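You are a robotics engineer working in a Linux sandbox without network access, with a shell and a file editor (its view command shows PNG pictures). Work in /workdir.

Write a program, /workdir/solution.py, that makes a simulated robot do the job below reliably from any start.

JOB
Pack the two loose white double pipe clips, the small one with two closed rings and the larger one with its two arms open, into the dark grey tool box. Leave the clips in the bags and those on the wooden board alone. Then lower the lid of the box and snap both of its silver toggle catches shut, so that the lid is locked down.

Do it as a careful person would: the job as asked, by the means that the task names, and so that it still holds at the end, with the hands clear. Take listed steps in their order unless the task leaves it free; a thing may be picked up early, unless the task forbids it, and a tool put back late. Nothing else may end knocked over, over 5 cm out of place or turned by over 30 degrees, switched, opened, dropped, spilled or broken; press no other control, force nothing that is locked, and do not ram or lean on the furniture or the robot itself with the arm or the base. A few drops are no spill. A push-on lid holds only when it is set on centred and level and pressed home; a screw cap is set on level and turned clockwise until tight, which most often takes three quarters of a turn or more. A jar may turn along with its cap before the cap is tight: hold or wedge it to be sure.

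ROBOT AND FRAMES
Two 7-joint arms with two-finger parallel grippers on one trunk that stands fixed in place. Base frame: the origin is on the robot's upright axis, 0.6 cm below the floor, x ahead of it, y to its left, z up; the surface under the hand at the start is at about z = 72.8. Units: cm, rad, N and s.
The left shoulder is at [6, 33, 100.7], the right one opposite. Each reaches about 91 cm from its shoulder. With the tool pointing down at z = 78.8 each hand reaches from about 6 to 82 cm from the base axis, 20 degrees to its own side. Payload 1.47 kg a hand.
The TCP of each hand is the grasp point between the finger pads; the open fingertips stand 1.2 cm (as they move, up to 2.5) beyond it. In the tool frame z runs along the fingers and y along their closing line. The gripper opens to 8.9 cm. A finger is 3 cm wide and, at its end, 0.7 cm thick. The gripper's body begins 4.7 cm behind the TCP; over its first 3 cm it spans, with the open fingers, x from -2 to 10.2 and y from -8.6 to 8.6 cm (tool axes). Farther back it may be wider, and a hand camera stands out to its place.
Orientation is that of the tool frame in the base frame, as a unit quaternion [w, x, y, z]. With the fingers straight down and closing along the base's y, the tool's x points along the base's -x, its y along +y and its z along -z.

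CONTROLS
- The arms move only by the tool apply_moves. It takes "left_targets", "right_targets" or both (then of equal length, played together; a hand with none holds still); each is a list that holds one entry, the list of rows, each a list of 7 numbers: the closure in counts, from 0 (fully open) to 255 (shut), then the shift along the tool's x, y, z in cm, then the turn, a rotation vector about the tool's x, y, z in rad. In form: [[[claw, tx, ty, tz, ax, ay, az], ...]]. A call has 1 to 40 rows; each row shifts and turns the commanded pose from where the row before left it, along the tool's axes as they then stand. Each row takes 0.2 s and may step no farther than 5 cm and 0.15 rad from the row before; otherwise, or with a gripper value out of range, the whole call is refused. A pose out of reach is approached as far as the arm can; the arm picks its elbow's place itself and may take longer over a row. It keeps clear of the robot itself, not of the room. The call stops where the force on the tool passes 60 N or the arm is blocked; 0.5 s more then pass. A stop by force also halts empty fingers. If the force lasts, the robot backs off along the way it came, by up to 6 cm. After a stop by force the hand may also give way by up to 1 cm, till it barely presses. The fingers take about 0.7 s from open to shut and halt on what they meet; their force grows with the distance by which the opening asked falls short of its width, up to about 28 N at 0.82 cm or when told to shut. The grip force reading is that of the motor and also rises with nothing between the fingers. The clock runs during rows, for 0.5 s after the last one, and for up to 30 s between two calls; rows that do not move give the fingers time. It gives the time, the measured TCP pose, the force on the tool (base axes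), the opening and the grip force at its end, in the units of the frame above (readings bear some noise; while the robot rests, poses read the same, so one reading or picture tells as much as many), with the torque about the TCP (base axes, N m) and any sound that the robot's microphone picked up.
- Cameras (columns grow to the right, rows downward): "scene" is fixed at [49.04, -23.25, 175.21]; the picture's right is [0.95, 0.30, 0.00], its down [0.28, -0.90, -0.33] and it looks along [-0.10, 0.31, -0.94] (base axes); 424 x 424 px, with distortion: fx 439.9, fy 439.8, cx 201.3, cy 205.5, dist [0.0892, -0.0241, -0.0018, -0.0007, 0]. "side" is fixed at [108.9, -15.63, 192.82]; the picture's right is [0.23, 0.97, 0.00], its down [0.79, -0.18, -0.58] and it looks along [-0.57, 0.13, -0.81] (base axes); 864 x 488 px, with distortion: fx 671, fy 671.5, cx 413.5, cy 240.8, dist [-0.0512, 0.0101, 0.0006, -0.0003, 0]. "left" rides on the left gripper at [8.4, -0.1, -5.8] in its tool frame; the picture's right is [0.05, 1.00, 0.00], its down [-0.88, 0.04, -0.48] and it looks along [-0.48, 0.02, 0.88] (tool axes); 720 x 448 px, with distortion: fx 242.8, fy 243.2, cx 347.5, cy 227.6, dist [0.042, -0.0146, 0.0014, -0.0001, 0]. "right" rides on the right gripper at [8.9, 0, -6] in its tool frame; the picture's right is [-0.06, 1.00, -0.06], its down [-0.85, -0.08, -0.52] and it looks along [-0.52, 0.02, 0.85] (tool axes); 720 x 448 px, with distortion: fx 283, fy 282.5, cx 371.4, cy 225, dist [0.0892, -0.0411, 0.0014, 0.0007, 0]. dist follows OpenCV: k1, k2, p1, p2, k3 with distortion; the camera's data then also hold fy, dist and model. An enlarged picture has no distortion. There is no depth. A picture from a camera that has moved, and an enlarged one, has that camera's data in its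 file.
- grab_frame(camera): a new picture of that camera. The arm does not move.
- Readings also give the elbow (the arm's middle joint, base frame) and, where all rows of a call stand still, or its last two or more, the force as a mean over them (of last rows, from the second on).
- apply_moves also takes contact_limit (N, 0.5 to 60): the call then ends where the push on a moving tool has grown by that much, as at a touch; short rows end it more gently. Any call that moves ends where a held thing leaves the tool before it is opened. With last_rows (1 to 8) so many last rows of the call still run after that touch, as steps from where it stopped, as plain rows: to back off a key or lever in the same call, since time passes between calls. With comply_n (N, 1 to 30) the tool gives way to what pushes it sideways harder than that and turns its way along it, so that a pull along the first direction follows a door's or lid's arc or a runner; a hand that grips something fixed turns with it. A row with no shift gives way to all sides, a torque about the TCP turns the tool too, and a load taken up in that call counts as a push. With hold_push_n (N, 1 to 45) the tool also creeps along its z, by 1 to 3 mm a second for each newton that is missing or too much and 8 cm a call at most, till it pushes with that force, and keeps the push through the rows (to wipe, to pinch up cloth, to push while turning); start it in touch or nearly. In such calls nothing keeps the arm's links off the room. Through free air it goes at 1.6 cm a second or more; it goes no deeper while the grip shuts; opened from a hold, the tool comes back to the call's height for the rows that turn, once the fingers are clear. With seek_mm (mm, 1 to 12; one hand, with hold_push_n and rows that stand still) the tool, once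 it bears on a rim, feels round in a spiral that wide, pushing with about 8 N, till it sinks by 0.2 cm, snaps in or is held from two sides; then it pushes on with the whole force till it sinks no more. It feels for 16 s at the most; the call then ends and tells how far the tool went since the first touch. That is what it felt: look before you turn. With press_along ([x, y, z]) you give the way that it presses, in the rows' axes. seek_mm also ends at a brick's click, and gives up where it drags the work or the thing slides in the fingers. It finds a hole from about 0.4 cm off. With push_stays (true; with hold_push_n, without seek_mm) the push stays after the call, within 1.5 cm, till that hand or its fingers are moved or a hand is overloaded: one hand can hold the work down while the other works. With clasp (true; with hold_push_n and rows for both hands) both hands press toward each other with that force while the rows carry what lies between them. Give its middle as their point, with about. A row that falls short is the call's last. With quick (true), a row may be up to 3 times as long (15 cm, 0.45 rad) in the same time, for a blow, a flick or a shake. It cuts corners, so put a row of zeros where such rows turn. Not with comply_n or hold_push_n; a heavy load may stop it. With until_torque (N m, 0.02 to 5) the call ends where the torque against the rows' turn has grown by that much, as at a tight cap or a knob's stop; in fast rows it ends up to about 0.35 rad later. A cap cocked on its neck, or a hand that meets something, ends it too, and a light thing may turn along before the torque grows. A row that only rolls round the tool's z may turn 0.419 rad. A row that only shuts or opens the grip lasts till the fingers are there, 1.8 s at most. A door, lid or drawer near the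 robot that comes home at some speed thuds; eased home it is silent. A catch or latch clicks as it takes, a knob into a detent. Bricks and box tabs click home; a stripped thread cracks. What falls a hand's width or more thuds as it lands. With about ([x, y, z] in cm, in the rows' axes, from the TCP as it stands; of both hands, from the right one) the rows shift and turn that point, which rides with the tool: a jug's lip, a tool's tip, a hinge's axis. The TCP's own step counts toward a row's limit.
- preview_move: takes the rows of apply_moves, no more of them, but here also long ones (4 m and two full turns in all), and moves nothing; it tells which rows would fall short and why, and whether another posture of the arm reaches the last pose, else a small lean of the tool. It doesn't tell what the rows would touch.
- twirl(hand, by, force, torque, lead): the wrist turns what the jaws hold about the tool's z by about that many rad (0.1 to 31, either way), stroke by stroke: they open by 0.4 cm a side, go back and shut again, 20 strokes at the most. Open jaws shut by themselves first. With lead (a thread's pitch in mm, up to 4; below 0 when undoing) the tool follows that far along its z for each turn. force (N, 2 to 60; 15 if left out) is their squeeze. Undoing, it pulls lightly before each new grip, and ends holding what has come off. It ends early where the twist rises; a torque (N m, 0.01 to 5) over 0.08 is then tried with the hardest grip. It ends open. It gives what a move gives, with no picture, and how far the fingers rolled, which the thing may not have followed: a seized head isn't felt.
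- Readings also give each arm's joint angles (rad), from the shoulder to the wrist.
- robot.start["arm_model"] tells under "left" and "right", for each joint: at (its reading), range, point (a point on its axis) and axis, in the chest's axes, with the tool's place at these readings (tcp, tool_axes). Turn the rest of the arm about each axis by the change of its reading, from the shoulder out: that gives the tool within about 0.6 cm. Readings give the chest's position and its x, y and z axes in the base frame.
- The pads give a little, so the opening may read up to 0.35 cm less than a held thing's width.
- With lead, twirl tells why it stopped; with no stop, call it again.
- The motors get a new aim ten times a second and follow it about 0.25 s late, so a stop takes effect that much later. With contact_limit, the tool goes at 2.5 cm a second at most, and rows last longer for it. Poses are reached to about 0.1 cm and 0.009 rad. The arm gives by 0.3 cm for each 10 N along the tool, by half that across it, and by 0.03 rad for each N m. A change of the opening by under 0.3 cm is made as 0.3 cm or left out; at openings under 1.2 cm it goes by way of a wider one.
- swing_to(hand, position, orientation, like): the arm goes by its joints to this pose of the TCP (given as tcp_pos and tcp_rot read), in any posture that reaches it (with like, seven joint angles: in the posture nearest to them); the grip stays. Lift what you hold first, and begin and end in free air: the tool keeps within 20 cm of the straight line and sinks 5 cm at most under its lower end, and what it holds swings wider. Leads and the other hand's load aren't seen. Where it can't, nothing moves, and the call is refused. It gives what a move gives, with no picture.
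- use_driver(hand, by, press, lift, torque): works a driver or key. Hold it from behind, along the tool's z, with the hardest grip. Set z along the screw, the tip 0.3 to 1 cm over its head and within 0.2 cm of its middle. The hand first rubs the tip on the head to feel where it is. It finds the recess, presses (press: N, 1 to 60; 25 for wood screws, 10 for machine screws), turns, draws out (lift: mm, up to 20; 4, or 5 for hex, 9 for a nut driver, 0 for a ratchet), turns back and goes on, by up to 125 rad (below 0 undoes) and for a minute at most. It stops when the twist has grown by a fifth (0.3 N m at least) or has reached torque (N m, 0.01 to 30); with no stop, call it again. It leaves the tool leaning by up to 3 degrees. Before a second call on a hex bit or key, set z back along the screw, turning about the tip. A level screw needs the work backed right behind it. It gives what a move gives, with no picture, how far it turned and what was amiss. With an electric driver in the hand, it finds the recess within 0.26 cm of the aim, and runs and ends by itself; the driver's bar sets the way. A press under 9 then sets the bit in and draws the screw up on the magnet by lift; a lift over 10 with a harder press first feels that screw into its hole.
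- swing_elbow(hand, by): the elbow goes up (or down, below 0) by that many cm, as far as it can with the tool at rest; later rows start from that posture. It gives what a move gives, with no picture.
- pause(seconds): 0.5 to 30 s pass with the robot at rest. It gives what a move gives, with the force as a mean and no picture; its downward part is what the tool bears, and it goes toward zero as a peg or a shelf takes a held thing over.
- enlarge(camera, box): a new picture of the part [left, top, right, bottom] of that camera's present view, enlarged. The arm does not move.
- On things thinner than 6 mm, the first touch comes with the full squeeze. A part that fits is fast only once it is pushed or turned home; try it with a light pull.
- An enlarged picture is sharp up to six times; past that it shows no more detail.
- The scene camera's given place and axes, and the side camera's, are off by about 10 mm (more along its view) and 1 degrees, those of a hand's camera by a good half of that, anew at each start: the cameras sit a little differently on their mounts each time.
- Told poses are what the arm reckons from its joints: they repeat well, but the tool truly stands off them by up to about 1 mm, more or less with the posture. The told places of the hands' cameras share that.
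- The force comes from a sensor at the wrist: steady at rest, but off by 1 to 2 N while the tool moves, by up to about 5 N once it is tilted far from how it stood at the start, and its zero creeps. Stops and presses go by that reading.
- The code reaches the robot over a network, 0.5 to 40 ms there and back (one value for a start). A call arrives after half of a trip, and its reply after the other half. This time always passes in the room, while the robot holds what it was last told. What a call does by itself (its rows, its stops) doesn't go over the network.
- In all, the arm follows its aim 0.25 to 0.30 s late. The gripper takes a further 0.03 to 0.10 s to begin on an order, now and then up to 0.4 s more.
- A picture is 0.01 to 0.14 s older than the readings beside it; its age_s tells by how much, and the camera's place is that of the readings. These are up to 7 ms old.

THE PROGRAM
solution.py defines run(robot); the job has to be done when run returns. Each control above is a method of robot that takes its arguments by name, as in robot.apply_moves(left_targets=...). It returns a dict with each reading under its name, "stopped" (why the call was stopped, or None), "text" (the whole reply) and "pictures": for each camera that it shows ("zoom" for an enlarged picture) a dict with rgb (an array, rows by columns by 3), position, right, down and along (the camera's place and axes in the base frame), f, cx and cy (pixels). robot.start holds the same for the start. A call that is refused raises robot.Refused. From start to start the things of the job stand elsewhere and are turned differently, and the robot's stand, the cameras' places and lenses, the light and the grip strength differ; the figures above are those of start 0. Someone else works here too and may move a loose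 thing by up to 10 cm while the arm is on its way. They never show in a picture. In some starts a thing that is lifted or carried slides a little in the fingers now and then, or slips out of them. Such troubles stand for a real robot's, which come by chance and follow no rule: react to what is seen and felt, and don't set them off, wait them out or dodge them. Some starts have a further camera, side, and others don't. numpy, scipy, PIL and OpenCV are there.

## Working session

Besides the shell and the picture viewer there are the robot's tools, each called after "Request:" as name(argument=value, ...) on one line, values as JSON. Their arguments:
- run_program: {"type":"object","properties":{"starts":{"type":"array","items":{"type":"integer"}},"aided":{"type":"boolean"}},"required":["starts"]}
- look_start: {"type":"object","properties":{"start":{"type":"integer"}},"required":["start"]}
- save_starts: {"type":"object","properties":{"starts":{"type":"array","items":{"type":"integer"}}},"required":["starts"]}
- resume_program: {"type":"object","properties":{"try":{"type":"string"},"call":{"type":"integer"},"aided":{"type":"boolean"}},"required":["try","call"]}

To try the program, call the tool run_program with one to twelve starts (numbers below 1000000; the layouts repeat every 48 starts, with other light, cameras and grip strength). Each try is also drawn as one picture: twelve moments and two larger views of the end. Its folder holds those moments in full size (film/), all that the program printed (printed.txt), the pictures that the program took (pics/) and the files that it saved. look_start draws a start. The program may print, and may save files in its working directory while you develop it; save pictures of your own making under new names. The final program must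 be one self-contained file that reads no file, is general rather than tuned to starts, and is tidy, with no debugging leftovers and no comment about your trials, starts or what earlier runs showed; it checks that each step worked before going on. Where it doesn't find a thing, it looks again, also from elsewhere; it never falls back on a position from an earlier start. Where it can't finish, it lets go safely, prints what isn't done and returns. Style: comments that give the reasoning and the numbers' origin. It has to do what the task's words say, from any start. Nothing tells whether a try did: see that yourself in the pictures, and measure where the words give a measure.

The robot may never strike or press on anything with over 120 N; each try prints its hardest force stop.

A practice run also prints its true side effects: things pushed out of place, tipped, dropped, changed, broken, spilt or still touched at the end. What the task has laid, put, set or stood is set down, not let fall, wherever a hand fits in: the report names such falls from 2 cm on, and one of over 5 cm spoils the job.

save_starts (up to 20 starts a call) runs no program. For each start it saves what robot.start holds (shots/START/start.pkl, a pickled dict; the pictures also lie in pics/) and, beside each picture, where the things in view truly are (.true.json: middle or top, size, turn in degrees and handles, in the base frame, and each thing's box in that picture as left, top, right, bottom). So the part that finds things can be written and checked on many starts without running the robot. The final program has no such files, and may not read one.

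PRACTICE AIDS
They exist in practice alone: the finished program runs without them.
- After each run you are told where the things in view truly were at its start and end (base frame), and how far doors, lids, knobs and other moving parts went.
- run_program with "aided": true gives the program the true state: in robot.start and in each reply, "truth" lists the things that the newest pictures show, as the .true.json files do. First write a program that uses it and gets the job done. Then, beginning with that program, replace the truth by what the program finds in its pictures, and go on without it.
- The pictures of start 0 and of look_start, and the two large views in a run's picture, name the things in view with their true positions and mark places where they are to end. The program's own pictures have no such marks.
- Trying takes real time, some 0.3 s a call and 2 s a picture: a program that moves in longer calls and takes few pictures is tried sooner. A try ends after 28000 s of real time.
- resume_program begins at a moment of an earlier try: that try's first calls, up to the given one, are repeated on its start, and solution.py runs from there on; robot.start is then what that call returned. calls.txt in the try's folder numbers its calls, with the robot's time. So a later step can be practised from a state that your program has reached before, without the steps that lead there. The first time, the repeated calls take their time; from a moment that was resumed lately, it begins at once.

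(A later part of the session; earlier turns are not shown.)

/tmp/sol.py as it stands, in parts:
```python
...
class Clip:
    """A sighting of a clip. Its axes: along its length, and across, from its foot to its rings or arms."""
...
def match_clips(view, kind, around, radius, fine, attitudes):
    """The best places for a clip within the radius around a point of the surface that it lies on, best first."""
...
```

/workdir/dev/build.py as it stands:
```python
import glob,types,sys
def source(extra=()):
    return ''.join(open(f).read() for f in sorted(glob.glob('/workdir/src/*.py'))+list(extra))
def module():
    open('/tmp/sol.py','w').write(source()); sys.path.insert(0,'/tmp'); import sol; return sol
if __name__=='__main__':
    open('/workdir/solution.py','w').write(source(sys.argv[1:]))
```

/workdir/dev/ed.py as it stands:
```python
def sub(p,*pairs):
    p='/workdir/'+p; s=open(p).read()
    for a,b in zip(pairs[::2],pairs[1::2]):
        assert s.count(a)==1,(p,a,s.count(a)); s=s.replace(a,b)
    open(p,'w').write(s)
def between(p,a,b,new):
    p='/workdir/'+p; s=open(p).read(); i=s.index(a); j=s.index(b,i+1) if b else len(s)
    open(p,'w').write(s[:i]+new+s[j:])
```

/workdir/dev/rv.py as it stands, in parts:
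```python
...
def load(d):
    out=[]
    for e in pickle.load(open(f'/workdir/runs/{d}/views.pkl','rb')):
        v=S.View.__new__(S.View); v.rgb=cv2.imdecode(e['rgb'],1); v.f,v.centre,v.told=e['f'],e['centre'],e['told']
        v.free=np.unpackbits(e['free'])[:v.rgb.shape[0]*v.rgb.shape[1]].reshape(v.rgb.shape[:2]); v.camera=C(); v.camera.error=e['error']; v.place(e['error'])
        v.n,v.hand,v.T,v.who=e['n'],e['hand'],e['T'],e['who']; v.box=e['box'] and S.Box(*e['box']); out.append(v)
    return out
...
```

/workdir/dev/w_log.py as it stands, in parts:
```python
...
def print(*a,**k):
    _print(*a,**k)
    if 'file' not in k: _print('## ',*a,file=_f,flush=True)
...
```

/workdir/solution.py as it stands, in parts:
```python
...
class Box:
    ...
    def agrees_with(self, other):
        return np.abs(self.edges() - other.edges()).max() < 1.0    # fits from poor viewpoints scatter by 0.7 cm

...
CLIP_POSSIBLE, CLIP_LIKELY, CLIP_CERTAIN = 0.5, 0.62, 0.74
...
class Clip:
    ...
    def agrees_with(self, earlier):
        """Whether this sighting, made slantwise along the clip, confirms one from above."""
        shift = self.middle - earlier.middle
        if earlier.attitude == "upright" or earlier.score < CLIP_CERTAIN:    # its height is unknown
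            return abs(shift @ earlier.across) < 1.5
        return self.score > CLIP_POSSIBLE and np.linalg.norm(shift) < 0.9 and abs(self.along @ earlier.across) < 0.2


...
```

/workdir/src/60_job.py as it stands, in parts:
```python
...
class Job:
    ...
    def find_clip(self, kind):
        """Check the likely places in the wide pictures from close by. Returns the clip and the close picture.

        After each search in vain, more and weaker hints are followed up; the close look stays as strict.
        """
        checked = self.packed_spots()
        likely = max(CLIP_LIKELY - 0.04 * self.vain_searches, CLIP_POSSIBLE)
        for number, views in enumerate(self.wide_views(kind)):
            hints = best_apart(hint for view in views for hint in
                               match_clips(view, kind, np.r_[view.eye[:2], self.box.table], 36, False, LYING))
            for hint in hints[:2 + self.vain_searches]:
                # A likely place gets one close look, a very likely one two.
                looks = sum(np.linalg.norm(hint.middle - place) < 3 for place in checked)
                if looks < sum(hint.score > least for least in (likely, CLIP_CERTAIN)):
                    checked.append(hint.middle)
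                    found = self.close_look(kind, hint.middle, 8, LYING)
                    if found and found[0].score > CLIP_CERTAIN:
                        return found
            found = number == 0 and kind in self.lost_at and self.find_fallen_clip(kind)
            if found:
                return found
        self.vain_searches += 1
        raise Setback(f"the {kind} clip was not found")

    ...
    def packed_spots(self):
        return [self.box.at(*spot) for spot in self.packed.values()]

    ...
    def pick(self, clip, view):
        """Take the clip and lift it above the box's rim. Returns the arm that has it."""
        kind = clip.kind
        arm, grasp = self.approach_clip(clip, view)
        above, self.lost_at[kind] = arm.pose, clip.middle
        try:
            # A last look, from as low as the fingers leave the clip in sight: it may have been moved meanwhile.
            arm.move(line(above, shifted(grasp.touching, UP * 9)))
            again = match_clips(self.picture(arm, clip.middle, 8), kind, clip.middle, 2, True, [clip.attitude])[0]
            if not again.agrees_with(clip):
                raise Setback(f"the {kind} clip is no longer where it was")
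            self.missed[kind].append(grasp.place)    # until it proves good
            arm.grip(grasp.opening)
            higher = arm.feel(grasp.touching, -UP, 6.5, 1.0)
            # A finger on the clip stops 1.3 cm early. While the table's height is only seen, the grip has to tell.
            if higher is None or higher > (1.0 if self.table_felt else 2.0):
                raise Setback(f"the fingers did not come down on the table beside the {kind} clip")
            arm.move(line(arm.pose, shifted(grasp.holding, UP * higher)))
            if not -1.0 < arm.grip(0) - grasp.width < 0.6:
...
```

```bash
cd /workdir && cat src/20_camera.py src/40_clips.py
```

```text
# --------------------------------------------------------------------------- cameras

class Camera:
    """A hand's camera: its told place on the tool, and the error of that place as far as it is known."""

    def __init__(self, picture, pose):
        p, R = pose
        self.offset = R.T @ (np.array(picture["position"]) - p)
        self.axes = R.T @ np.column_stack([picture["right"], picture["down"], picture["along"]])
        self.f, self.centre = picture["f"], np.array([picture["cx"], picture["cy"]])
        self.size = np.array(picture["rgb"].shape[1::-1])
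        # The fingers fill the bottom of the picture, so the free view's middle lies above the picture's.
        self.sight = frame(self.axes[:, 2] - 0.15 * self.axes[:, 1], np.array([1.0, 0.0, 0.0]))
        self.error = np.zeros(6)    # a shift and a turn, in the camera's axes


class View:
    """An enlarged (hence undistorted) picture of a hand's camera."""

    def __init__(self, picture, camera, hidden_by=()):
        self.rgb, self.camera = np.ascontiguousarray(picture["rgb"]), camera
        self.f, self.centre = picture["f"], np.array([picture["cx"], picture["cy"]])
        self.told = (np.array(picture["position"], float),
                     np.column_stack([picture["right"], picture["down"], picture["along"]]))
        self.place(camera.error)
        # The robot's own parts, as balls, are masked out.
        self.free = np.ones(self.rgb.shape[:2], np.uint8)
        for ball in hidden_by:
            depth = (ball[:3] - self.eye) @ self.axes[:, 2]
            if depth > ball[3] + 0.5:
                radius = self.f * (ball[3] + 0.3) * np.linalg.norm(ball[:3] - self.eye) / depth ** 2
                cv2.circle(self.free, self.project(ball[:3]).astype(int).tolist(), int(radius), 0, -1)

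    def place(self, error):
        eye, axes = self.told
        self.eye, self.axes = eye + axes @ error[:3], axes @ turn(error[3:])

    def project(self, points):
        local = (points - self.eye) @ self.axes
        return np.clip(self.centre + self.f * local[..., :2] / np.maximum(local[..., 2:], 1e-3), -3e4, 3e4)

    def sample(self, image, pixels):
        """The image's values at a two-dimensional array of pixels; zero outside."""
        return cv2.remap(image, pixels.astype(np.float32), None, cv2.INTER_LINEAR)

    def colours(self, points):
        """The colours at a grid of points, and which of them are in sight."""
        pixels = self.project(points)
        return self.sample(self.rgb, pixels), self.sample(self.free * 255, pixels) == 255


def level_grid(xs, ys, z, cell):
    """Points on a level plane; rows run along y and columns along x."""
    x, y = np.meshgrid(np.arange(*xs, cell), np.arange(*ys, cell))
    return np.dstack([x, y, np.full(x.shape, z)])


def landmarks(view):
    """Distinct spots, as directions in the camera's axes with their descriptors.

    They are taken from the picture as it would look straight down, where the table's grain is alike in all views.
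    """
    cell = 1 / 300    # about one pixel of the unenlarged camera
    rays = level_grid((-1, 1), (-1.5, 1.5), -1.0, cell)
    rgb, seen = view.colours(view.eye + rays)
    grey = cv2.createCLAHE(2.5, (8, 8)).apply(cv2.cvtColor(rgb, cv2.COLOR_RGB2GRAY))
    sift = cv2.SIFT_create(2500, contrastThreshold=0.012, enable_precise_upscale=True)
    spots = {spot.pt: spot.size for spot in sift.detect(grey, cv2.erode(seen.astype(np.uint8), np.ones((11, 11))))}
    spots, descriptors = sift.compute(grey, [cv2.KeyPoint(x, y, size, 0) for (x, y), size in spots.items()])
    if len(spots) < 2:
        return np.zeros((2, 3)), np.zeros((2, 128), np.float32)
    return (rays[0, 0] + np.array([(*spot.pt, 0) for spot in spots]) * cell) @ view.axes, descriptors


def lowest_layer(heights):
    """Which of the spots lie on the table, going by their heights.

    The fullest level within the arms' working range may be the top of the board or of the fittings, so the table is
    the lowest well-filled one up to 5 cm under that.
    """
    levels = np.arange(50, 105, 0.1)
    near = np.abs(heights[:, None] - levels) < 0.3    # the scatter of one level's spots
    counts = near.sum(axis=0)
    lowest = levels[(counts >= 0.4 * counts.max()) & (levels > levels[counts.argmax()] - 5)][0]
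    return near[:, np.argmax(counts * (np.abs(levels - lowest) < 0.8))]


def calibrate(views, touched=None):
    """Correct the cameras' places until the rays to matching spots meet. Returns the table's height, or None."""
    cameras = list(dict.fromkeys(view.camera for view in views))
    spots = [landmarks(view) for view in views]
    pairs, rays = [], []
    for i, j in itertools.combinations(range(len(views)), 2):
        if np.linalg.norm(views[i].eye - views[j].eye) > 8:    # a shorter base tells too little depth
            for best, second in cv2.BFMatcher().knnMatch(spots[i][1], spots[j][1], k=2):
                if best.distance < 0.75 * second.distance:
                    pairs.append((i, j))
                    rays.append((unit(spots[i][0][best.queryIdx]), unit(spots[j][0][best.trainIdx])))
    if len(pairs) < 100:
        return None
    pairs, rays = np.array(pairs), np.array(rays)

    def meet(errors):
        """For each pair of rays: by how many mrad they miss each other, and the height where they pass."""
        for view in views:
            view.place(errors.reshape(-1, 6)[cameras.index(view.camera)])
        eyes = np.array([view.eye for view in views])[pairs]
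        ways = np.einsum("nkij,nkj->nki", np.array([view.axes for view in views])[pairs], rays)
        base, normal = eyes[:, 1] - eyes[:, 0], np.cross(ways[:, 0], ways[:, 1])
        planes = np.cross(base[:, None], ways)
        miss = 1e3 * np.sum(base * normal, axis=1) / np.sqrt(np.sum(planes ** 2, axis=(1, 2)))
        distance = np.sum(planes[:, 1] * normal, axis=1) / np.sum(normal ** 2, axis=1)
        return miss, eyes[:, 0, 2] + distance * ways[:, 0, 2]

    def misfit(errors):
        miss, heights = meet(errors)
        # The cameras' error along their view shows only weakly in the pictures; a touched height settles it.
        off_level = 0 if on_table is None or touched is None else heights[on_table].mean() - touched
        return np.r_[miss / np.sqrt(1 + np.abs(miss) / (limit / 4)), 2 * errors / spread, 300 * off_level]

    spread = np.tile([0.5, 0.5, 0.7, 0.01, 0.01, 0.01], len(cameras))    # the stated error of the cameras' places
    errors, on_table = np.concatenate([camera.error for camera in cameras]), None
    for limit in (50, 10, 3, 3):    # false matches are weeded out as the fit tightens; a pixel is about 3 mrad
        miss, heights = meet(errors)
        good = np.abs(miss) < limit
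        pairs, rays = pairs[good], rays[good]
        if limit < 10:
            on_table = lowest_layer(heights[good])
            if on_table.sum() < 30:
                return None
        errors = least_squares(misfit, errors, x_scale=spread).x
    for camera, error in zip(cameras, errors.reshape(-1, 6)):
        camera.error = error
    return float(np.median(meet(errors)[1][on_table]))


# --------------------------------------------------------------------------- the clips
# Outlines traced from close pictures, in hundredths of the clip's length; "half" is mirrored to the other side.
# "lengths" spans the sizes in cm, with a margin. "grips" are the places along the clip where the pads bear
# with their faces: between the small clip's rings, a pad's edges would wedge in.
CLIPS = {
    "small": dict(half=[(0, -22), (51, -22), (51, -13), (45, 10), (50, 12), (48, 17), (41, 19), (30, 23), (20, 20),
                        (14, 11), (13, 0), (6, -10), (0, -10)],
                  pockets=[[(9, -18), (45, -18), (43, -4), (30, -8), (17, -3), (9, -12)]],
                  holes=[(30, 7, 11)], arms=[], lengths=(5.3, 7.4), grips=(-30, 30)),
    "large": dict(half=[(0, -21), (50, -21), (50, -11), (45, 16), (40, 17), (39, 0), (30, -9), (20, -9), (10, 2),
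                        (12, 20), (7, 20), (5, 3), (0, 3)],
                  pockets=[], holes=[], lengths=(5.7, 7.9), grips=(0,),
                  arms=[[(-43, 17), (-51, 25), (-54, 35), (-53, 44), (-48, 51)],
                        [(42, 17), (46, 25), (46, 35), (41, 45), (33, 50)]]),
}
CLIP_THICKNESS = 0.23    # of the length
CLIP_WIDTH = 0.43
LYING = ("flat", "flipped")
ATTITUDES = (*LYING, "upright")    # a clip that has fallen may stand on its foot or its arms
# Scores: from close by, a lying clip has over 0.8, one in a poor place about 0.6, and other things up to 0.65.
CLIP_POSSIBLE, CLIP_LIKELY, CLIP_CERTAIN = 0.5, 0.62, 0.74
PALE = 70    # the blue value that parts white things from the wood and from the box


def silhouette(kind, attitude):
    """A clip as seen from above, 100 pixels long and with a rim of background, and the pixel of its middle."""
    shape, middle = CLIPS[kind], np.array([70, 70])
    image = np.zeros((141, 141), np.float32)
    if attitude == "upright":
        image[59:82, 20:121] = 1
    else:
        cv2.fillPoly(image, [shape["half"] + middle], 1)
        for pocket in shape["pockets"]:
            cv2.fillPoly(image, [pocket + middle], 0.65)
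        for x, y, radius in shape["holes"]:
            cv2.circle(image, (x, y) + middle, radius, 0, -1)
        image = np.maximum(image, image[:, ::-1])
        for arm in shape["arms"]:
            cv2.polylines(image, [arm * np.array((-1 if attitude == "flipped" else 1, 1)) + middle], False, 1, 5)
    x, y, width, height = cv2.boundingRect(np.uint8(image > 0))
    return image[y - 11:y + height + 11, x - 11:x + width + 11], middle - (x - 11, y - 11)


class Clip:
    """A sighting of a clip. Its axes: along its length, and across, from its foot to its rings or arms."""

    def __init__(self, kind, attitude, middle, yaw, length, likeness, contrast):
        self.kind, self.attitude, self.middle, self.length = kind, attitude, middle, length
        self.along, self.across = heading(yaw), heading(yaw + np.pi / 2)
        # Loose clips lie on dark wood. Film or the pale board behind a clip makes its ground over half as light.
        self.score = likeness * np.interp(contrast, [0.45, 0.65], [0.5, 1])

    def agrees_with(self, earlier):
        """Whether this sighting, made slantwise along the clip, confirms one from above."""
        shift = self.middle - earlier.middle
        if earlier.attitude == "upright" or earlier.score < CLIP_CERTAIN:    # its height is unknown
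            return abs(shift @ earlier.across) < 1.5
        return self.score > CLIP_POSSIBLE and np.linalg.norm(shift) < 0.9 and abs(self.along @ earlier.across) < 0.2


def match_clips(view, kind, around, radius, fine, attitudes):
    """The best places for a clip within the radius around a point of the surface that it lies on, best first."""
    cell, step, sizes = (0.1, 5, 7) if fine else (0.25, 10, 3)
    grid = around + level_grid((-radius - 5, radius + 5), (-radius - 5, radius + 5), 1.3, cell)
    rgb, _ = view.colours(grid)
    white, size, found = rgb.min(axis=2).astype(np.float32), len(grid), []    # wood has next to no blue
    # No part of a clip is 3.2 cm thick. What is, such as the pale floor beyond the table's edge, is taken out.
    disc = cv2.getStructuringElement(cv2.MORPH_ELLIPSE, [int(3.2 / cell) | 1] * 2)
    slim = cv2.morphologyEx(white, cv2.MORPH_TOPHAT, disc)
    patterns = []
    for attitude, length in itertools.product(attitudes, np.linspace(*CLIPS[kind]["lengths"], 2 * sizes + 1)[1::2]):
        if attitude != "flipped" or CLIPS[kind]["arms"]:
            (image, middle), scale = silhouette(kind, attitude), length / 100 / cell
            image = cv2.resize(image, None, fx=scale, fy=scale, interpolation=cv2.INTER_AREA)
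            patterns.append((attitude, length, image, (middle + 0.5) * scale - 0.5))
    for degrees in range(0, 360, step):
        spin = cv2.getRotationMatrix2D((size / 2, size / 2), degrees, 1)
        spun_white, spun_slim = (cv2.warpAffine(image, spin, (size, size)) for image in (white, slim))
        for attitude, length, image, middle in patterns:
            _, likeness, _, (x, y) = cv2.minMaxLoc(cv2.matchTemplate(spun_slim, image, cv2.TM_CCOEFF_NORMED))
            patch = spun_white[y:y + image.shape[0], x:x + image.shape[1]]
            # A clip may hang over the table's near edge; then only the ground on its far side is wood.
            far_side = (np.indices(image.shape[::-1]).T - middle) @ spin[:, 0] > 0
            ground = min(np.median(patch[(image < 0.1) & part]) for part in (True, far_side))
            contrast = 1 - (ground + 1) / (np.median(patch[image > 0.8]) + 1)
            place = grid[0, 0, :2] + cell * cv2.invertAffineTransform(spin) @ (*(middle + (x, y)), 1)
            found.append(Clip(kind, attitude, np.r_[place, around[2]], np.radians(degrees), length, likeness, contrast))
    return best_apart(found)


def best_apart(clips):
    kept = []
    for clip in sorted(clips, key=lambda clip: -clip.score):
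        if all(np.linalg.norm(clip.middle - other.middle) > 4 for other in kept):
            kept.append(clip)
    return kept


def newcomer(before, now, table, known):
    """The place, off the known ones, where something pale has turned up between two pictures from one viewpoint."""
    cell = 0.25
    grid = level_grid((25, 90), (-75, 75), table + 1.3, cell)
    (old, seen_before), (new, seen_now) = before.colours(grid), now.colours(grid)
    fresh = seen_before & seen_now & (new[..., 2] > 1.8 * cv2.dilate(old[..., 2], np.ones((3, 3))) + 20)
    for place in known:
        fresh &= np.linalg.norm(grid - place, axis=2) > 5
    area = cv2.GaussianBlur(np.float32(fresh), (0, 0), 2.0 / cell) * 2 * np.pi * 2.0 ** 2    # within about 2 cm
    return grid.reshape(-1, 3)[area.argmax()] if area.max() > 2.0 else None    # a clip gives 5 square cm or more


def free_ground(view, clip):
    """A function that gives, for points, how far they are from anything else that lies on the table near the clip."""
    cell = 0.2
    grid = clip.middle + level_grid((-14, 14), (-14, 14), 1.0, cell)
    rgb, seen = view.colours(grid)
    red, blue = (cv2.blur(rgb[..., channel].astype(np.float32), (3, 3)) for channel in (0, 2))
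    wood = seen & (blue < 0.62 * red)
    # The pale floor beyond the table's edge is no obstacle: it lies outside the hull of the wood.
    table = np.zeros(wood.shape, np.uint8)
    if wood.any():
        cv2.fillConvexPoly(table, cv2.convexHull(cv2.findNonZero(np.uint8(wood))), 1)
    along, across = ((grid - clip.middle) @ axis / clip.length for axis in (clip.along, clip.across))
    itself = (np.abs(along) < 0.66) & (across > -0.32) & (across < (0.62 if CLIPS[clip.kind]["arms"] else 0.33))
    things = seen & ~wood & (blue > PALE) & ~itself & (cv2.erode(table, np.ones((5, 5))) > 0)
    things = cv2.morphologyEx(np.uint8(things), cv2.MORPH_OPEN, np.ones((3, 3)))
    distance = np.minimum(cell * cv2.distanceTransform(1 - things, cv2.DIST_L2, 5), 20)

    def gap(points):
        columns, rows = np.clip(np.rint((points[:, :2] - grid[0, 0, :2]) / cell).astype(int), 0, len(grid) - 1).T
        return distance[rows, columns]

    return gap
```

```bash
cd /workdir && cat src/50_holds.py
```

```text
# --------------------------------------------------------------------------- ways to take hold
CLUTTER_HEIGHT = 6.0    # the tallest fittings and bags on the table


def slab(top):
    """The table, or the table with what is on it, up to this height; it begins ahead of the robot's plate."""
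    return block(np.zeros(3), np.eye(3), (25, 150), (-150, 150), (0, top))


def fingertips_on(point, axes, opening):
    """The pose that has the fingertips round the point, with their lowest corner at the point's level."""
    dip = 1.5 * abs(axes[2, 0]) + (opening / 2 + 0.7) * abs(axes[2, 1])
    return point + UP * dip - axes[:, 2] * fingertip(opening), axes


class Grasp:
    """A way to take a clip: across at a place along it, which needs least room, or (None) by its foot's two ends."""

    def __init__(self, clip, place, facing, roll, pitch):
        self.kind, self.place = clip.kind, place
        upright, endwise = clip.attitude == "upright", place is None
        self.width = clip.length * (1.02 if endwise else CLIP_THICKNESS if upright else CLIP_WIDTH)
        play = 3.0 if upright else 1.8    # a standing clip is seen less exactly
        self.opening = min(self.width + play, FULL_OPENING)
        self.cost = endwise + 4 * abs(roll) + 12 * pitch ** 2
        axes = frame(-UP, facing * (clip.across if endwise else clip.along)) @ turn((roll, 0, 0)) @ turn((0, pitch, 0))
        aside = -0.14 * clip.across * (not upright) if endwise else place / 100 * clip.along
        self.touching = fingertips_on(clip.middle + aside * clip.length, axes, self.opening)
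        self.holding = fingertips_on(clip.middle + aside * clip.length + 0.25 * UP, axes, self.width)
        self.offset = self.holding[0] - clip.middle
        self.load = np.array([[*(clip.along * share * clip.length + UP - self.offset) @ axes, 2.0]
                              for share in (-0.35, 0.35)])


def grasps(clip, ground, blocks, missed):
    """The grasps that keep off the box, best first: little lean, room beside the neighbours, no miss at that place."""
    rated, places = [], CLIPS[clip.kind]["grips"] + ((None,) if clip.attitude in LYING else ())
    for place, facing, pitch in itertools.product(places, (1, -1), (0, 0.13, -0.13, 0.26, -0.26, 0.39, -0.39)):
        for roll in (0,) if place is None else (0, 0.16, -0.16):    # with more, the upper finger passes over the clip
            grasp = Grasp(clip, place, facing, roll, pitch)
            balls = np.vstack(hand_balls(grasp.touching, grasp.opening))
            low = balls[balls[:, 2] - balls[:, 3] < clip.middle[2] + CLUTTER_HEIGHT - 1]
            room, ground_room = gap_to_blocks(balls, blocks), (ground(low) - low[:, 3]).min()
            # Of equal grasps, take the one with the clip toward the hand's camera.
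            hiding = 0.01 * grasp.offset @ grasp.holding[1][:, 0]
            if room > 0.6:
                comfort = 0.5 * min(room, 1.5) + 5 * min(ground_room, 0.6)
                rated.append((grasp.cost + hiding + 2 * missed.count(place) - comfort, grasp))
    return [grasp for _, grasp in sorted(rated, key=lambda pair: pair[0])]


def set_downs(grasp, box, taken, shoulder):
    """Spots on the box's floor with the pose that lays the held clip there, best first.

    Best is level, with room for the hand between the walls, clear of the spots taken, and near the arm.
    """
    blocks, rated = box.blocks(hollow=True), []
    spots = [box.at(along * (box.length / 2 - 5.5), back * (box.half_width - 6), box.floor - box.table)
             for along in np.linspace(-1, 1, 13) for back in np.linspace(-1, 1, 5)]
    # At 0.34 rad one end of the clip lands first, and its middle has about 1 cm left to settle.
    tilts = [np.zeros(3)] + [size * box.axes @ heading(i * np.pi / 4) for size in (0.17, 0.34) for i in range(8)]
    square = bearing(box.along) - bearing(grasp.holding[1][:, 0])
    for tilt, yaw in itertools.product(tilts, np.arange(12) * np.pi / 6):
        rotation = turn(tilt) @ turn(UP * (square + yaw))
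        pose = rotation @ grasp.offset + UP * 3.5 * np.linalg.norm(tilt), rotation @ grasp.holding[1]
        balls = np.vstack(hand_balls(pose, grasp.opening))
        for spot in spots:
            stretch = np.linalg.norm(backed(pose, WRIST_TO_TCP)[0] + spot - shoulder)
            room = gap_to_blocks(balls + (*spot, 0), blocks) if stretch < WRIST_REACH else 0
            if room > 0.7:
                crowding = sum(max(0, 10 - np.linalg.norm(spot - other)) for other in taken)
                cost = 6 * np.linalg.norm(tilt) - min(room, 2.0) + crowding + 0.02 * stretch
                rated.append((cost, spot, shifted(pose, spot)))
    return [entry[1:] for entry in sorted(rated, key=lambda entry: entry[0])]


def lid_legs(box, stations):
    """Legs through (lid angle, pose, opening) stations, with the lid standing at each one's angle."""
    fixed = [slab(box.table + CLUTTER_HEIGHT), box.lever_block(-1), box.lever_block(1)]
    return [Leg(line(before, pose, step=2.0), opening, fixed, 0.25,
                touched=[box.body_block(), *box.with_lid(angle).lid_blocks()])
            for (_, before, _), (angle, pose, opening) in zip(stations, stations[1:])]


def arc(start, end):
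    """Angles from start to end in steps of up to 4 degrees."""
    return np.linspace(start, end, int(abs(start - end) / np.radians(4)) + 2)


class LidHold:
    """A planned hold on the lid: the pose to begin from, and legs to reach in, to swing the lid and to let go."""

    def __init__(self, box, reach, swing, release, width):
        self.begin, self.opening, self.width = reach[1], reach[2], width
        self.start, self.end = box.lid, release[-1][0]
        self.reach = lid_legs(box, [reach, (*swing[0][:2], self.opening)])
        self.swing = lid_legs(box, swing)
        self.release = lid_legs(box, swing[-1:] + release)
        self.legs = self.reach + self.swing + self.release


def lid_clamp(box, side, slant, facing):
    """Clamp the lid's whole height at one end and bring it down. Pushed or held loosely, it would drag the box.

    The lower finger ends up between lid and box. It then tips into a ramp, 0.3 cm clear of the box's
    rim, and draws back so that the lid slides down it; drawn out level, it would take the box along.
    """
    out, top = np.array([side, 0.0, 0.0]), np.array([0.0, 0.0, 1.0])
    radius = box.lid_width - 4.5    # clear of the rounded corner
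    fingers = turn(top * side * slant) @ -out
    axes = frame(fingers, facing * np.cross(top, fingers))

    def pose(angle, opening, depth, ramp=0.0):
        """The lower finger bears the lid's rim, with its tip this deep inside."""
        tip, lid = turn(np.cross(out, top) * ramp), box.with_lid(angle).lid_axes
        rim = side * 0.495 * box.length, radius, 0
        place = rim + tip @ (top * opening / 2 + fingers * (depth - fingertip(opening)))
        return box.hinge + lid @ place, lid @ tip @ axes

    def angle(gap):
        return gap / (radius - 2)    # the gap counts at the finger's edge nearest the hinge

    height, depth = box.lid_height, 2.5
    stop, level = angle(1.7 + (FULL_OPENING - height) / 2), angle(1.7)
    swing = [(a, pose(a, height, depth), height) for a in arc(box.lid, stop)]
    release = [(a, pose(a, opening, depth), opening)
               for a, opening in np.linspace((stop, height), (level, FULL_OPENING), 7)[1:]]
    # The finger is 1.2 cm thick, and 0.7 cm over its last 1.3 cm. A steeper ramp would set the upper finger on the lid.
    for gap, inside, ramp in ((1.7, 2.4, 0.13), (1.7, 2.3, 0.26), (1.75, 2.1, 0.39), (1.8, 1.8, 0.52), (1.7, 1.3, 0.55),
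                              (1.5, 0.8, 0.55), (1.25, 0.4, 0.55), (1.05, 0, 0.55), (0, -4.6, 0.55)):
        release.append((angle(gap), pose(angle(gap), FULL_OPENING, inside, ramp), FULL_OPENING))
    return LidHold(box, (box.lid, backed(swing[0][1], 6), FULL_OPENING), swing, release, height)


def lid_pinch(box, side, slant, facing, end):
    """Pinch the lid's thin end wall from the open side and bring the lid forward; this reaches farther than the clamp.

    The wall tapers by 0.1 rad, and the fingers have to match that, or their squeeze twists the box round.
    """
    fingers = np.array([0, -np.sin(slant), np.cos(slant)])
    axes = turn((0, -0.1 * side, 0)) @ frame(fingers, np.array([0.0, facing, 0.0]))
    place = np.array([side * 0.495 * box.length, box.lid_width - 5.0, 0]) + axes[:, 2] * (2.4 - fingertip(0))
    swing = []
    for angle in arc(box.lid, end):
        lid = box.with_lid(angle).lid_axes
        swing.append((angle, (box.hinge + lid @ place, lid @ axes), 0.6))
    release = [(end, backed(swing[-1][1], distance), 3.0) for distance in (0, 6)]
    return LidHold(box, (box.lid, backed(swing[0][1], 6), 3.0), swing, release, 0.6)


def lid_clamps(box, sides):
    return [lid_clamp(box, side, slant, facing)
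            for slant in (0, 0.25, 0.5, -0.25) for side in sides for facing in (-1, 1)]


def lid_pinches(box, side, end):
    return [lid_pinch(box, side, slant, facing, end)
            for slant in (0.6, 0.7, 0.8, 0.5, 0.4, 0.2, 0) for facing in (1, -1)]


def lever_sweep(box, side, lean, sway, facing):
    """The pose to begin from, and the leg in which the shut fingers take a lever's bent tab up along its arc.

    The fingers lean from upright toward the box, and sway sideways. From 0.8 rad of sway on they reach under
    the lever from its side; with less, their edge slides up along the tab.
    """
    fingers = turn(box.back * sway) @ (box.back * np.sin(lean) - UP * np.cos(lean))
    axes, sideways, poses = frame(fingers, facing * box.back), abs(sway) > 0.8, []
    # Points along the four edges of the shut fingers, counted from their tip.
    edges = np.array([(x, y * (0.7 if back < 1.3 else 1.2), -back)
                      for x in (-1.5, 1.5) for y in (-1, 1) for back in np.arange(0, 5, 0.2)]) @ axes.T
    at_lever = edges[np.abs(edges @ box.along) < box.lever_width / 2]
    for angle in arc(LEVER_OPEN + 0.2 * sideways, 0):
        outward, share = box.lever(angle + np.pi / 2), angle / LEVER_OPEN
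        tab = box.pivot(side) + box.lever_length * box.lever(angle) + 0.8 * outward
        if sideways:
            tip = tab - 0.6 * box.lever(angle) - outward * (at_lever @ outward).min()
        else:
            # Past the tab by 2.2 cm at first and 0.9 cm at last; clear of it at first and short of the detent at last.
            clear = np.interp(share, [0, 0.3, 0.8, 1], [0.3, 0, -0.2, 0.5])
            tip = tab + fingers * (0.9 + 1.3 * share) - facing * axes[:, 0] * (1.5 + clear)
        poses.append((tip - fingers * fingertip(0), axes))
    outside = shifted(poses[0], -(4 if sideways else 1.5) * box.back)
    begin = shifted(outside, 4 * UP - (0.5 if sideways else 2.5) * box.back)
    path = line(begin, outside, *poses, step=1.5)
    return begin, Leg(path, 0, [slab(box.table + 3)], 0.8, [box.body_block(), *box.lid_blocks()])


def lever_sweeps(box, side):
    """Best are fingers that get well under the lever; upright ones lift it by friction alone."""
    frontal, sideways = (0, 0.3, 0.55, 0.75), (0.85, 0.95, 1.07, 1.2)
    for group in (((0.7, 0.55, 0.4), frontal), ((0.55, 0.4, 0.32, 0.25), sideways), ((0.25, 0.12, 0), frontal)):
        for lean, sway in sorted(itertools.product(*group), key=lambda pair: 0.6 * pair[1] - pair[0]):
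            for signed, facing in itertools.product(sorted({sway, -sway}), (1, -1)):
                yield lever_sweep(box, side, lean, signed, facing)


def lid_presses(box, side, shoulder, makeshift):
    """Ways to hold the shut lid down with the fingertips, each as the pose above it and the leg down from there.

    The best are in line with the catch: farther aside, the push on the catch spins the box about the fingers.
    Such spots, and a hand that leans far over for more reach, are makeshifts.
    """
    spots, leans = [(0.28, 0.13), (0.28, 0.02), (0.28, -0.1), (0.2, 0.15), (0.2, -0.12)], [0, 0.25, 0.5]
    if makeshift:
        spots += [(0.1, 0.15), (0.1, -0.12), (0, -0.12)]
        leans += [0.75, 1.0]
    for (along, back), lean, veer in itertools.product(spots, leans, (0, 0.8, -0.8)):
        spot = box.at(side * along * box.length, back * box.length, box.height + box.lid_height)
        outward = heading(bearing(spot - shoulder) + veer)
        for roll in (0, 1.2, -1.2):
            pose = fingertips_on(spot, frame(outward * lean - UP, turn(UP * roll) @ outward), 0)
            above = shifted(pose, UP * (4 + box.lid_width * np.sin(max(box.lid, 0))))
            body, lid, *fittings = box.with_lid(0).blocks()
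            yield above, Leg(line(above, pose), 0, fittings, 0.7, [body, lid])
```

```bash
cd /workdir && grep -n "match_clips\|picture" runs/041_start177742/log.txt | head -14; cat > dev/t_c.py <<'E'
import sys; sys.path.insert(0,'/workdir/dev')
from rv import *
V=load('041_start177742')
vs=[v for v in V if 'close_look' in v.who or v.who[0]=='pick'][:3]
C0=S.Clip.__init__
def init(s,*a): C0(s,*a); s.lk,s.ct=a[-2:]
S.Clip.__init__=init
for v in vs[:2]:
    c=S.match_clips(v,'small',np.r_[43,-28.5,v.box.table],4,True,S.LYING)[0]; print(c.middle,c.length,c.lk,c.ct,v.eye)
cv2.imwrite('dev/o.png',np.hstack([cv2.resize(v.rgb[...,::-1],(448,448)) for v in vs]))
E
python3 dev/t_c.py
```

```text
2:1 survey/picture left 
3:2 survey/picture right 
5:5 survey/picture left 
7:8 survey/picture right 
9:11 survey/picture right 
11:14 survey/picture left 
17:20 close_look/look_down/picture right 
18:   > match_clips small flat [ 43.   -28.85  74.53] yaw -175 len 6.0 score 0.80 (0.8s)
22:24 pack/pick/picture right 
23:   > match_clips small flat [ 42.98 -28.93  74.53] yaw -175 len 6.0 score 0.63 (0.3s)
34:33 carry_to_box/box_has_stayed/picture left 
35:34 carry_to_box/box_has_stayed/picture right 
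44:41 pack/picture right 
45:   > match_clips small flat [61.75 -2.4  74.93] yaw -115 len 6.0 score 0.87 (0.6s)
[ 43.01 -28.88  74.53] 6.35 0.781814694404602 0.7488693 [ 42.6  -28.87 101.89]
[ 42.92 -28.99  74.53] 6.35 0.6186469197273254 0.7531779 [ 49.5  -27.71  91.03]
```

View /workdir/dev/o.png

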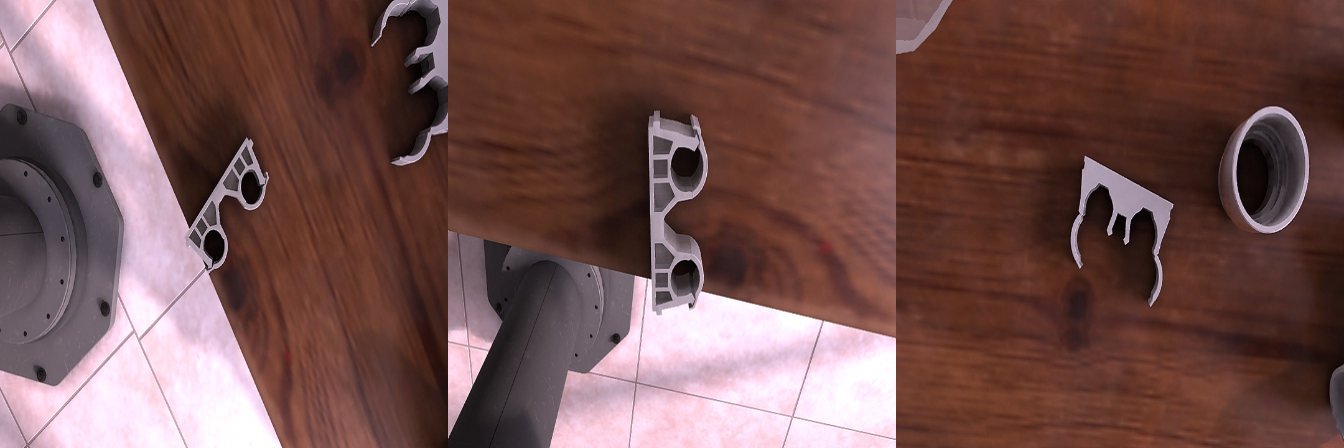

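```bash
cd /workdir && python3 - <<'E'
import glob,re
R=[]
for p in sorted(glob.glob('runs/0[2-4]*/log.txt')):
    if int(p[5:8])<27: continue
    s=int(p.split('start')[1].split('/')[0]); L=open(p).read().splitlines()
    for a,b in zip(L,L[1:]):
        if 'match_clips' in b and 'score' in b:
            sc=float(re.search(r'score (\S+)',b)[1]); k='last' if 'pick/picture' in a else 'close' if 'close_look' in a else 'box'
            R.append((k,sc,s%48,p[5:8],s,b.split()[2]))
for k in('close','last','box'):
    r=sorted(x for x in R if x[0]==k); print(k,len(r))
    r=[x for x in r if x[3] not in('029','032')]
    for x in r[:14]: print('  ',x[1:])
E
```

```text
close 143
   (0.44, 10, '038', 113770, 'large')
   (0.45, 10, '038', 113770, 'large')
   (0.45, 10, '038', 113770, 'large')
   (0.46, 10, '038', 113770, 'large')
   (0.47, 10, '038', 113770, 'large')
   (0.47, 10, '038', 113770, 'large')
   (0.47, 10, '038', 113770, 'large')
   (0.5, 10, '038', 113770, 'large')
   (0.5, 10, '038', 113770, 'large')
   (0.5, 10, '038', 113770, 'large')
   (0.5, 10, '038', 113770, 'large')
   (0.51, 10, '038', 113770, 'large')
   (0.52, 10, '038', 113770, 'large')
   (0.52, 10, '038', 113770, 'large')
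last 108
   (0.51, 2, '038', 99554, 'large')
   (0.63, 46, '041', 177742, 'small')
   (0.78, 0, '038', 96000, 'small')
   (0.78, 42, '035', 42, 'large')
   (0.78, 42, '041', 170634, 'large')
   (0.79, 1, '038', 97777, 'large')
   (0.8, 14, '039', 120878, 'large')
   (0.8, 26, '040', 142202, 'large')
   (0.81, 21, '039', 133317, 'small')
   (0.82, 3, '038', 101331, 'small')
   (0.82, 5, '038', 104885, 'small')
   (0.82, 6, '038', 106662, 'large')
   (0.82, 7, '038', 108439, 'small')
   (0.82, 10, '039', 113770, 'large')
box 101
   (0.83, 5, '038', 104885, 'large')
   (0.84, 2, '038', 99554, 'small')
   (0.84, 9, '038', 111993, 'large')
   (0.84, 13, '039', 119101, 'large')
   (0.85, 1, '038', 97777, 'small')
   (0.85, 10, '038', 113770, 'small')
   (0.85, 24, '040', 138648, 'large')
   (0.85, 45, '041', 175965, 'large')
   (0.86, 0, '038', 96000, 'large')
   (0.86, 5, '038', 104885, 'small')
   (0.86, 10, '039', 113770, 'small')
   (0.86, 13, '039', 119101, 'small')
   (0.86, 17, '039', 126209, 'large')
   (0.86, 28, '040', 145756, 'small')
```

```bash
cd /workdir && python3 - <<'E'
import sys; sys.path.insert(0,'dev')
from ed import sub
sub('src/60_job.py',
'''        After each search in vain, more and weaker hints are followed up; the close look stays as strict.
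        """
        checked = self.packed_spots()
        likely = max(CLIP_LIKELY - 0.04 * self.vain_searches, CLIP_POSSIBLE)
''',
'''        After each search in vain, more and weaker hints are followed up. The close look is eased a little too, for
        a clip that reaches over the table's edge, but it stays above what other things score.
        """
        checked, eased = self.packed_spots(), min(self.vain_searches, 3)
        likely, certain = CLIP_LIKELY - 0.04 * eased, CLIP_CERTAIN - 0.02 * eased
''',
'''                    if found and found[0].score > CLIP_CERTAIN:
                        return found
''',
'''                    if found and found[0].score > certain:
                        return found
''',
'''        above, self.lost_at[kind] = arm.pose, clip.middle
        try:
            # A last look, from as low as the fingers leave the clip in sight: it may have been moved meanwhile.
''',
'''        found_again = np.linalg.norm(clip.middle - self.lost_at.get(kind, np.inf)) < 0.5
        above, self.lost_at[kind] = arm.pose, clip.middle
        try:
            # A last look, from as low as the fingers leave the clip in sight: it may have been moved meanwhile.
            # If it has been found on the very same spot twice, it is this slanting look that errs.
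''',
'''            if not again.agrees_with(clip):
''',
'''            if not (again.agrees_with(clip) or found_again):
''')
E
python3 dev/build.py && awk 'length>120' solution.py; python3 dev/build.py dev/w_log.py; python3 -c "print([s%48 for s in (179519,180002,181010,182018,180010,181018,182026,180046,181054,182062,180023,181031)])"
```

```text
[47, 2, 2, 2, 10, 10, 10, 46, 46, 46, 23, 23]
```

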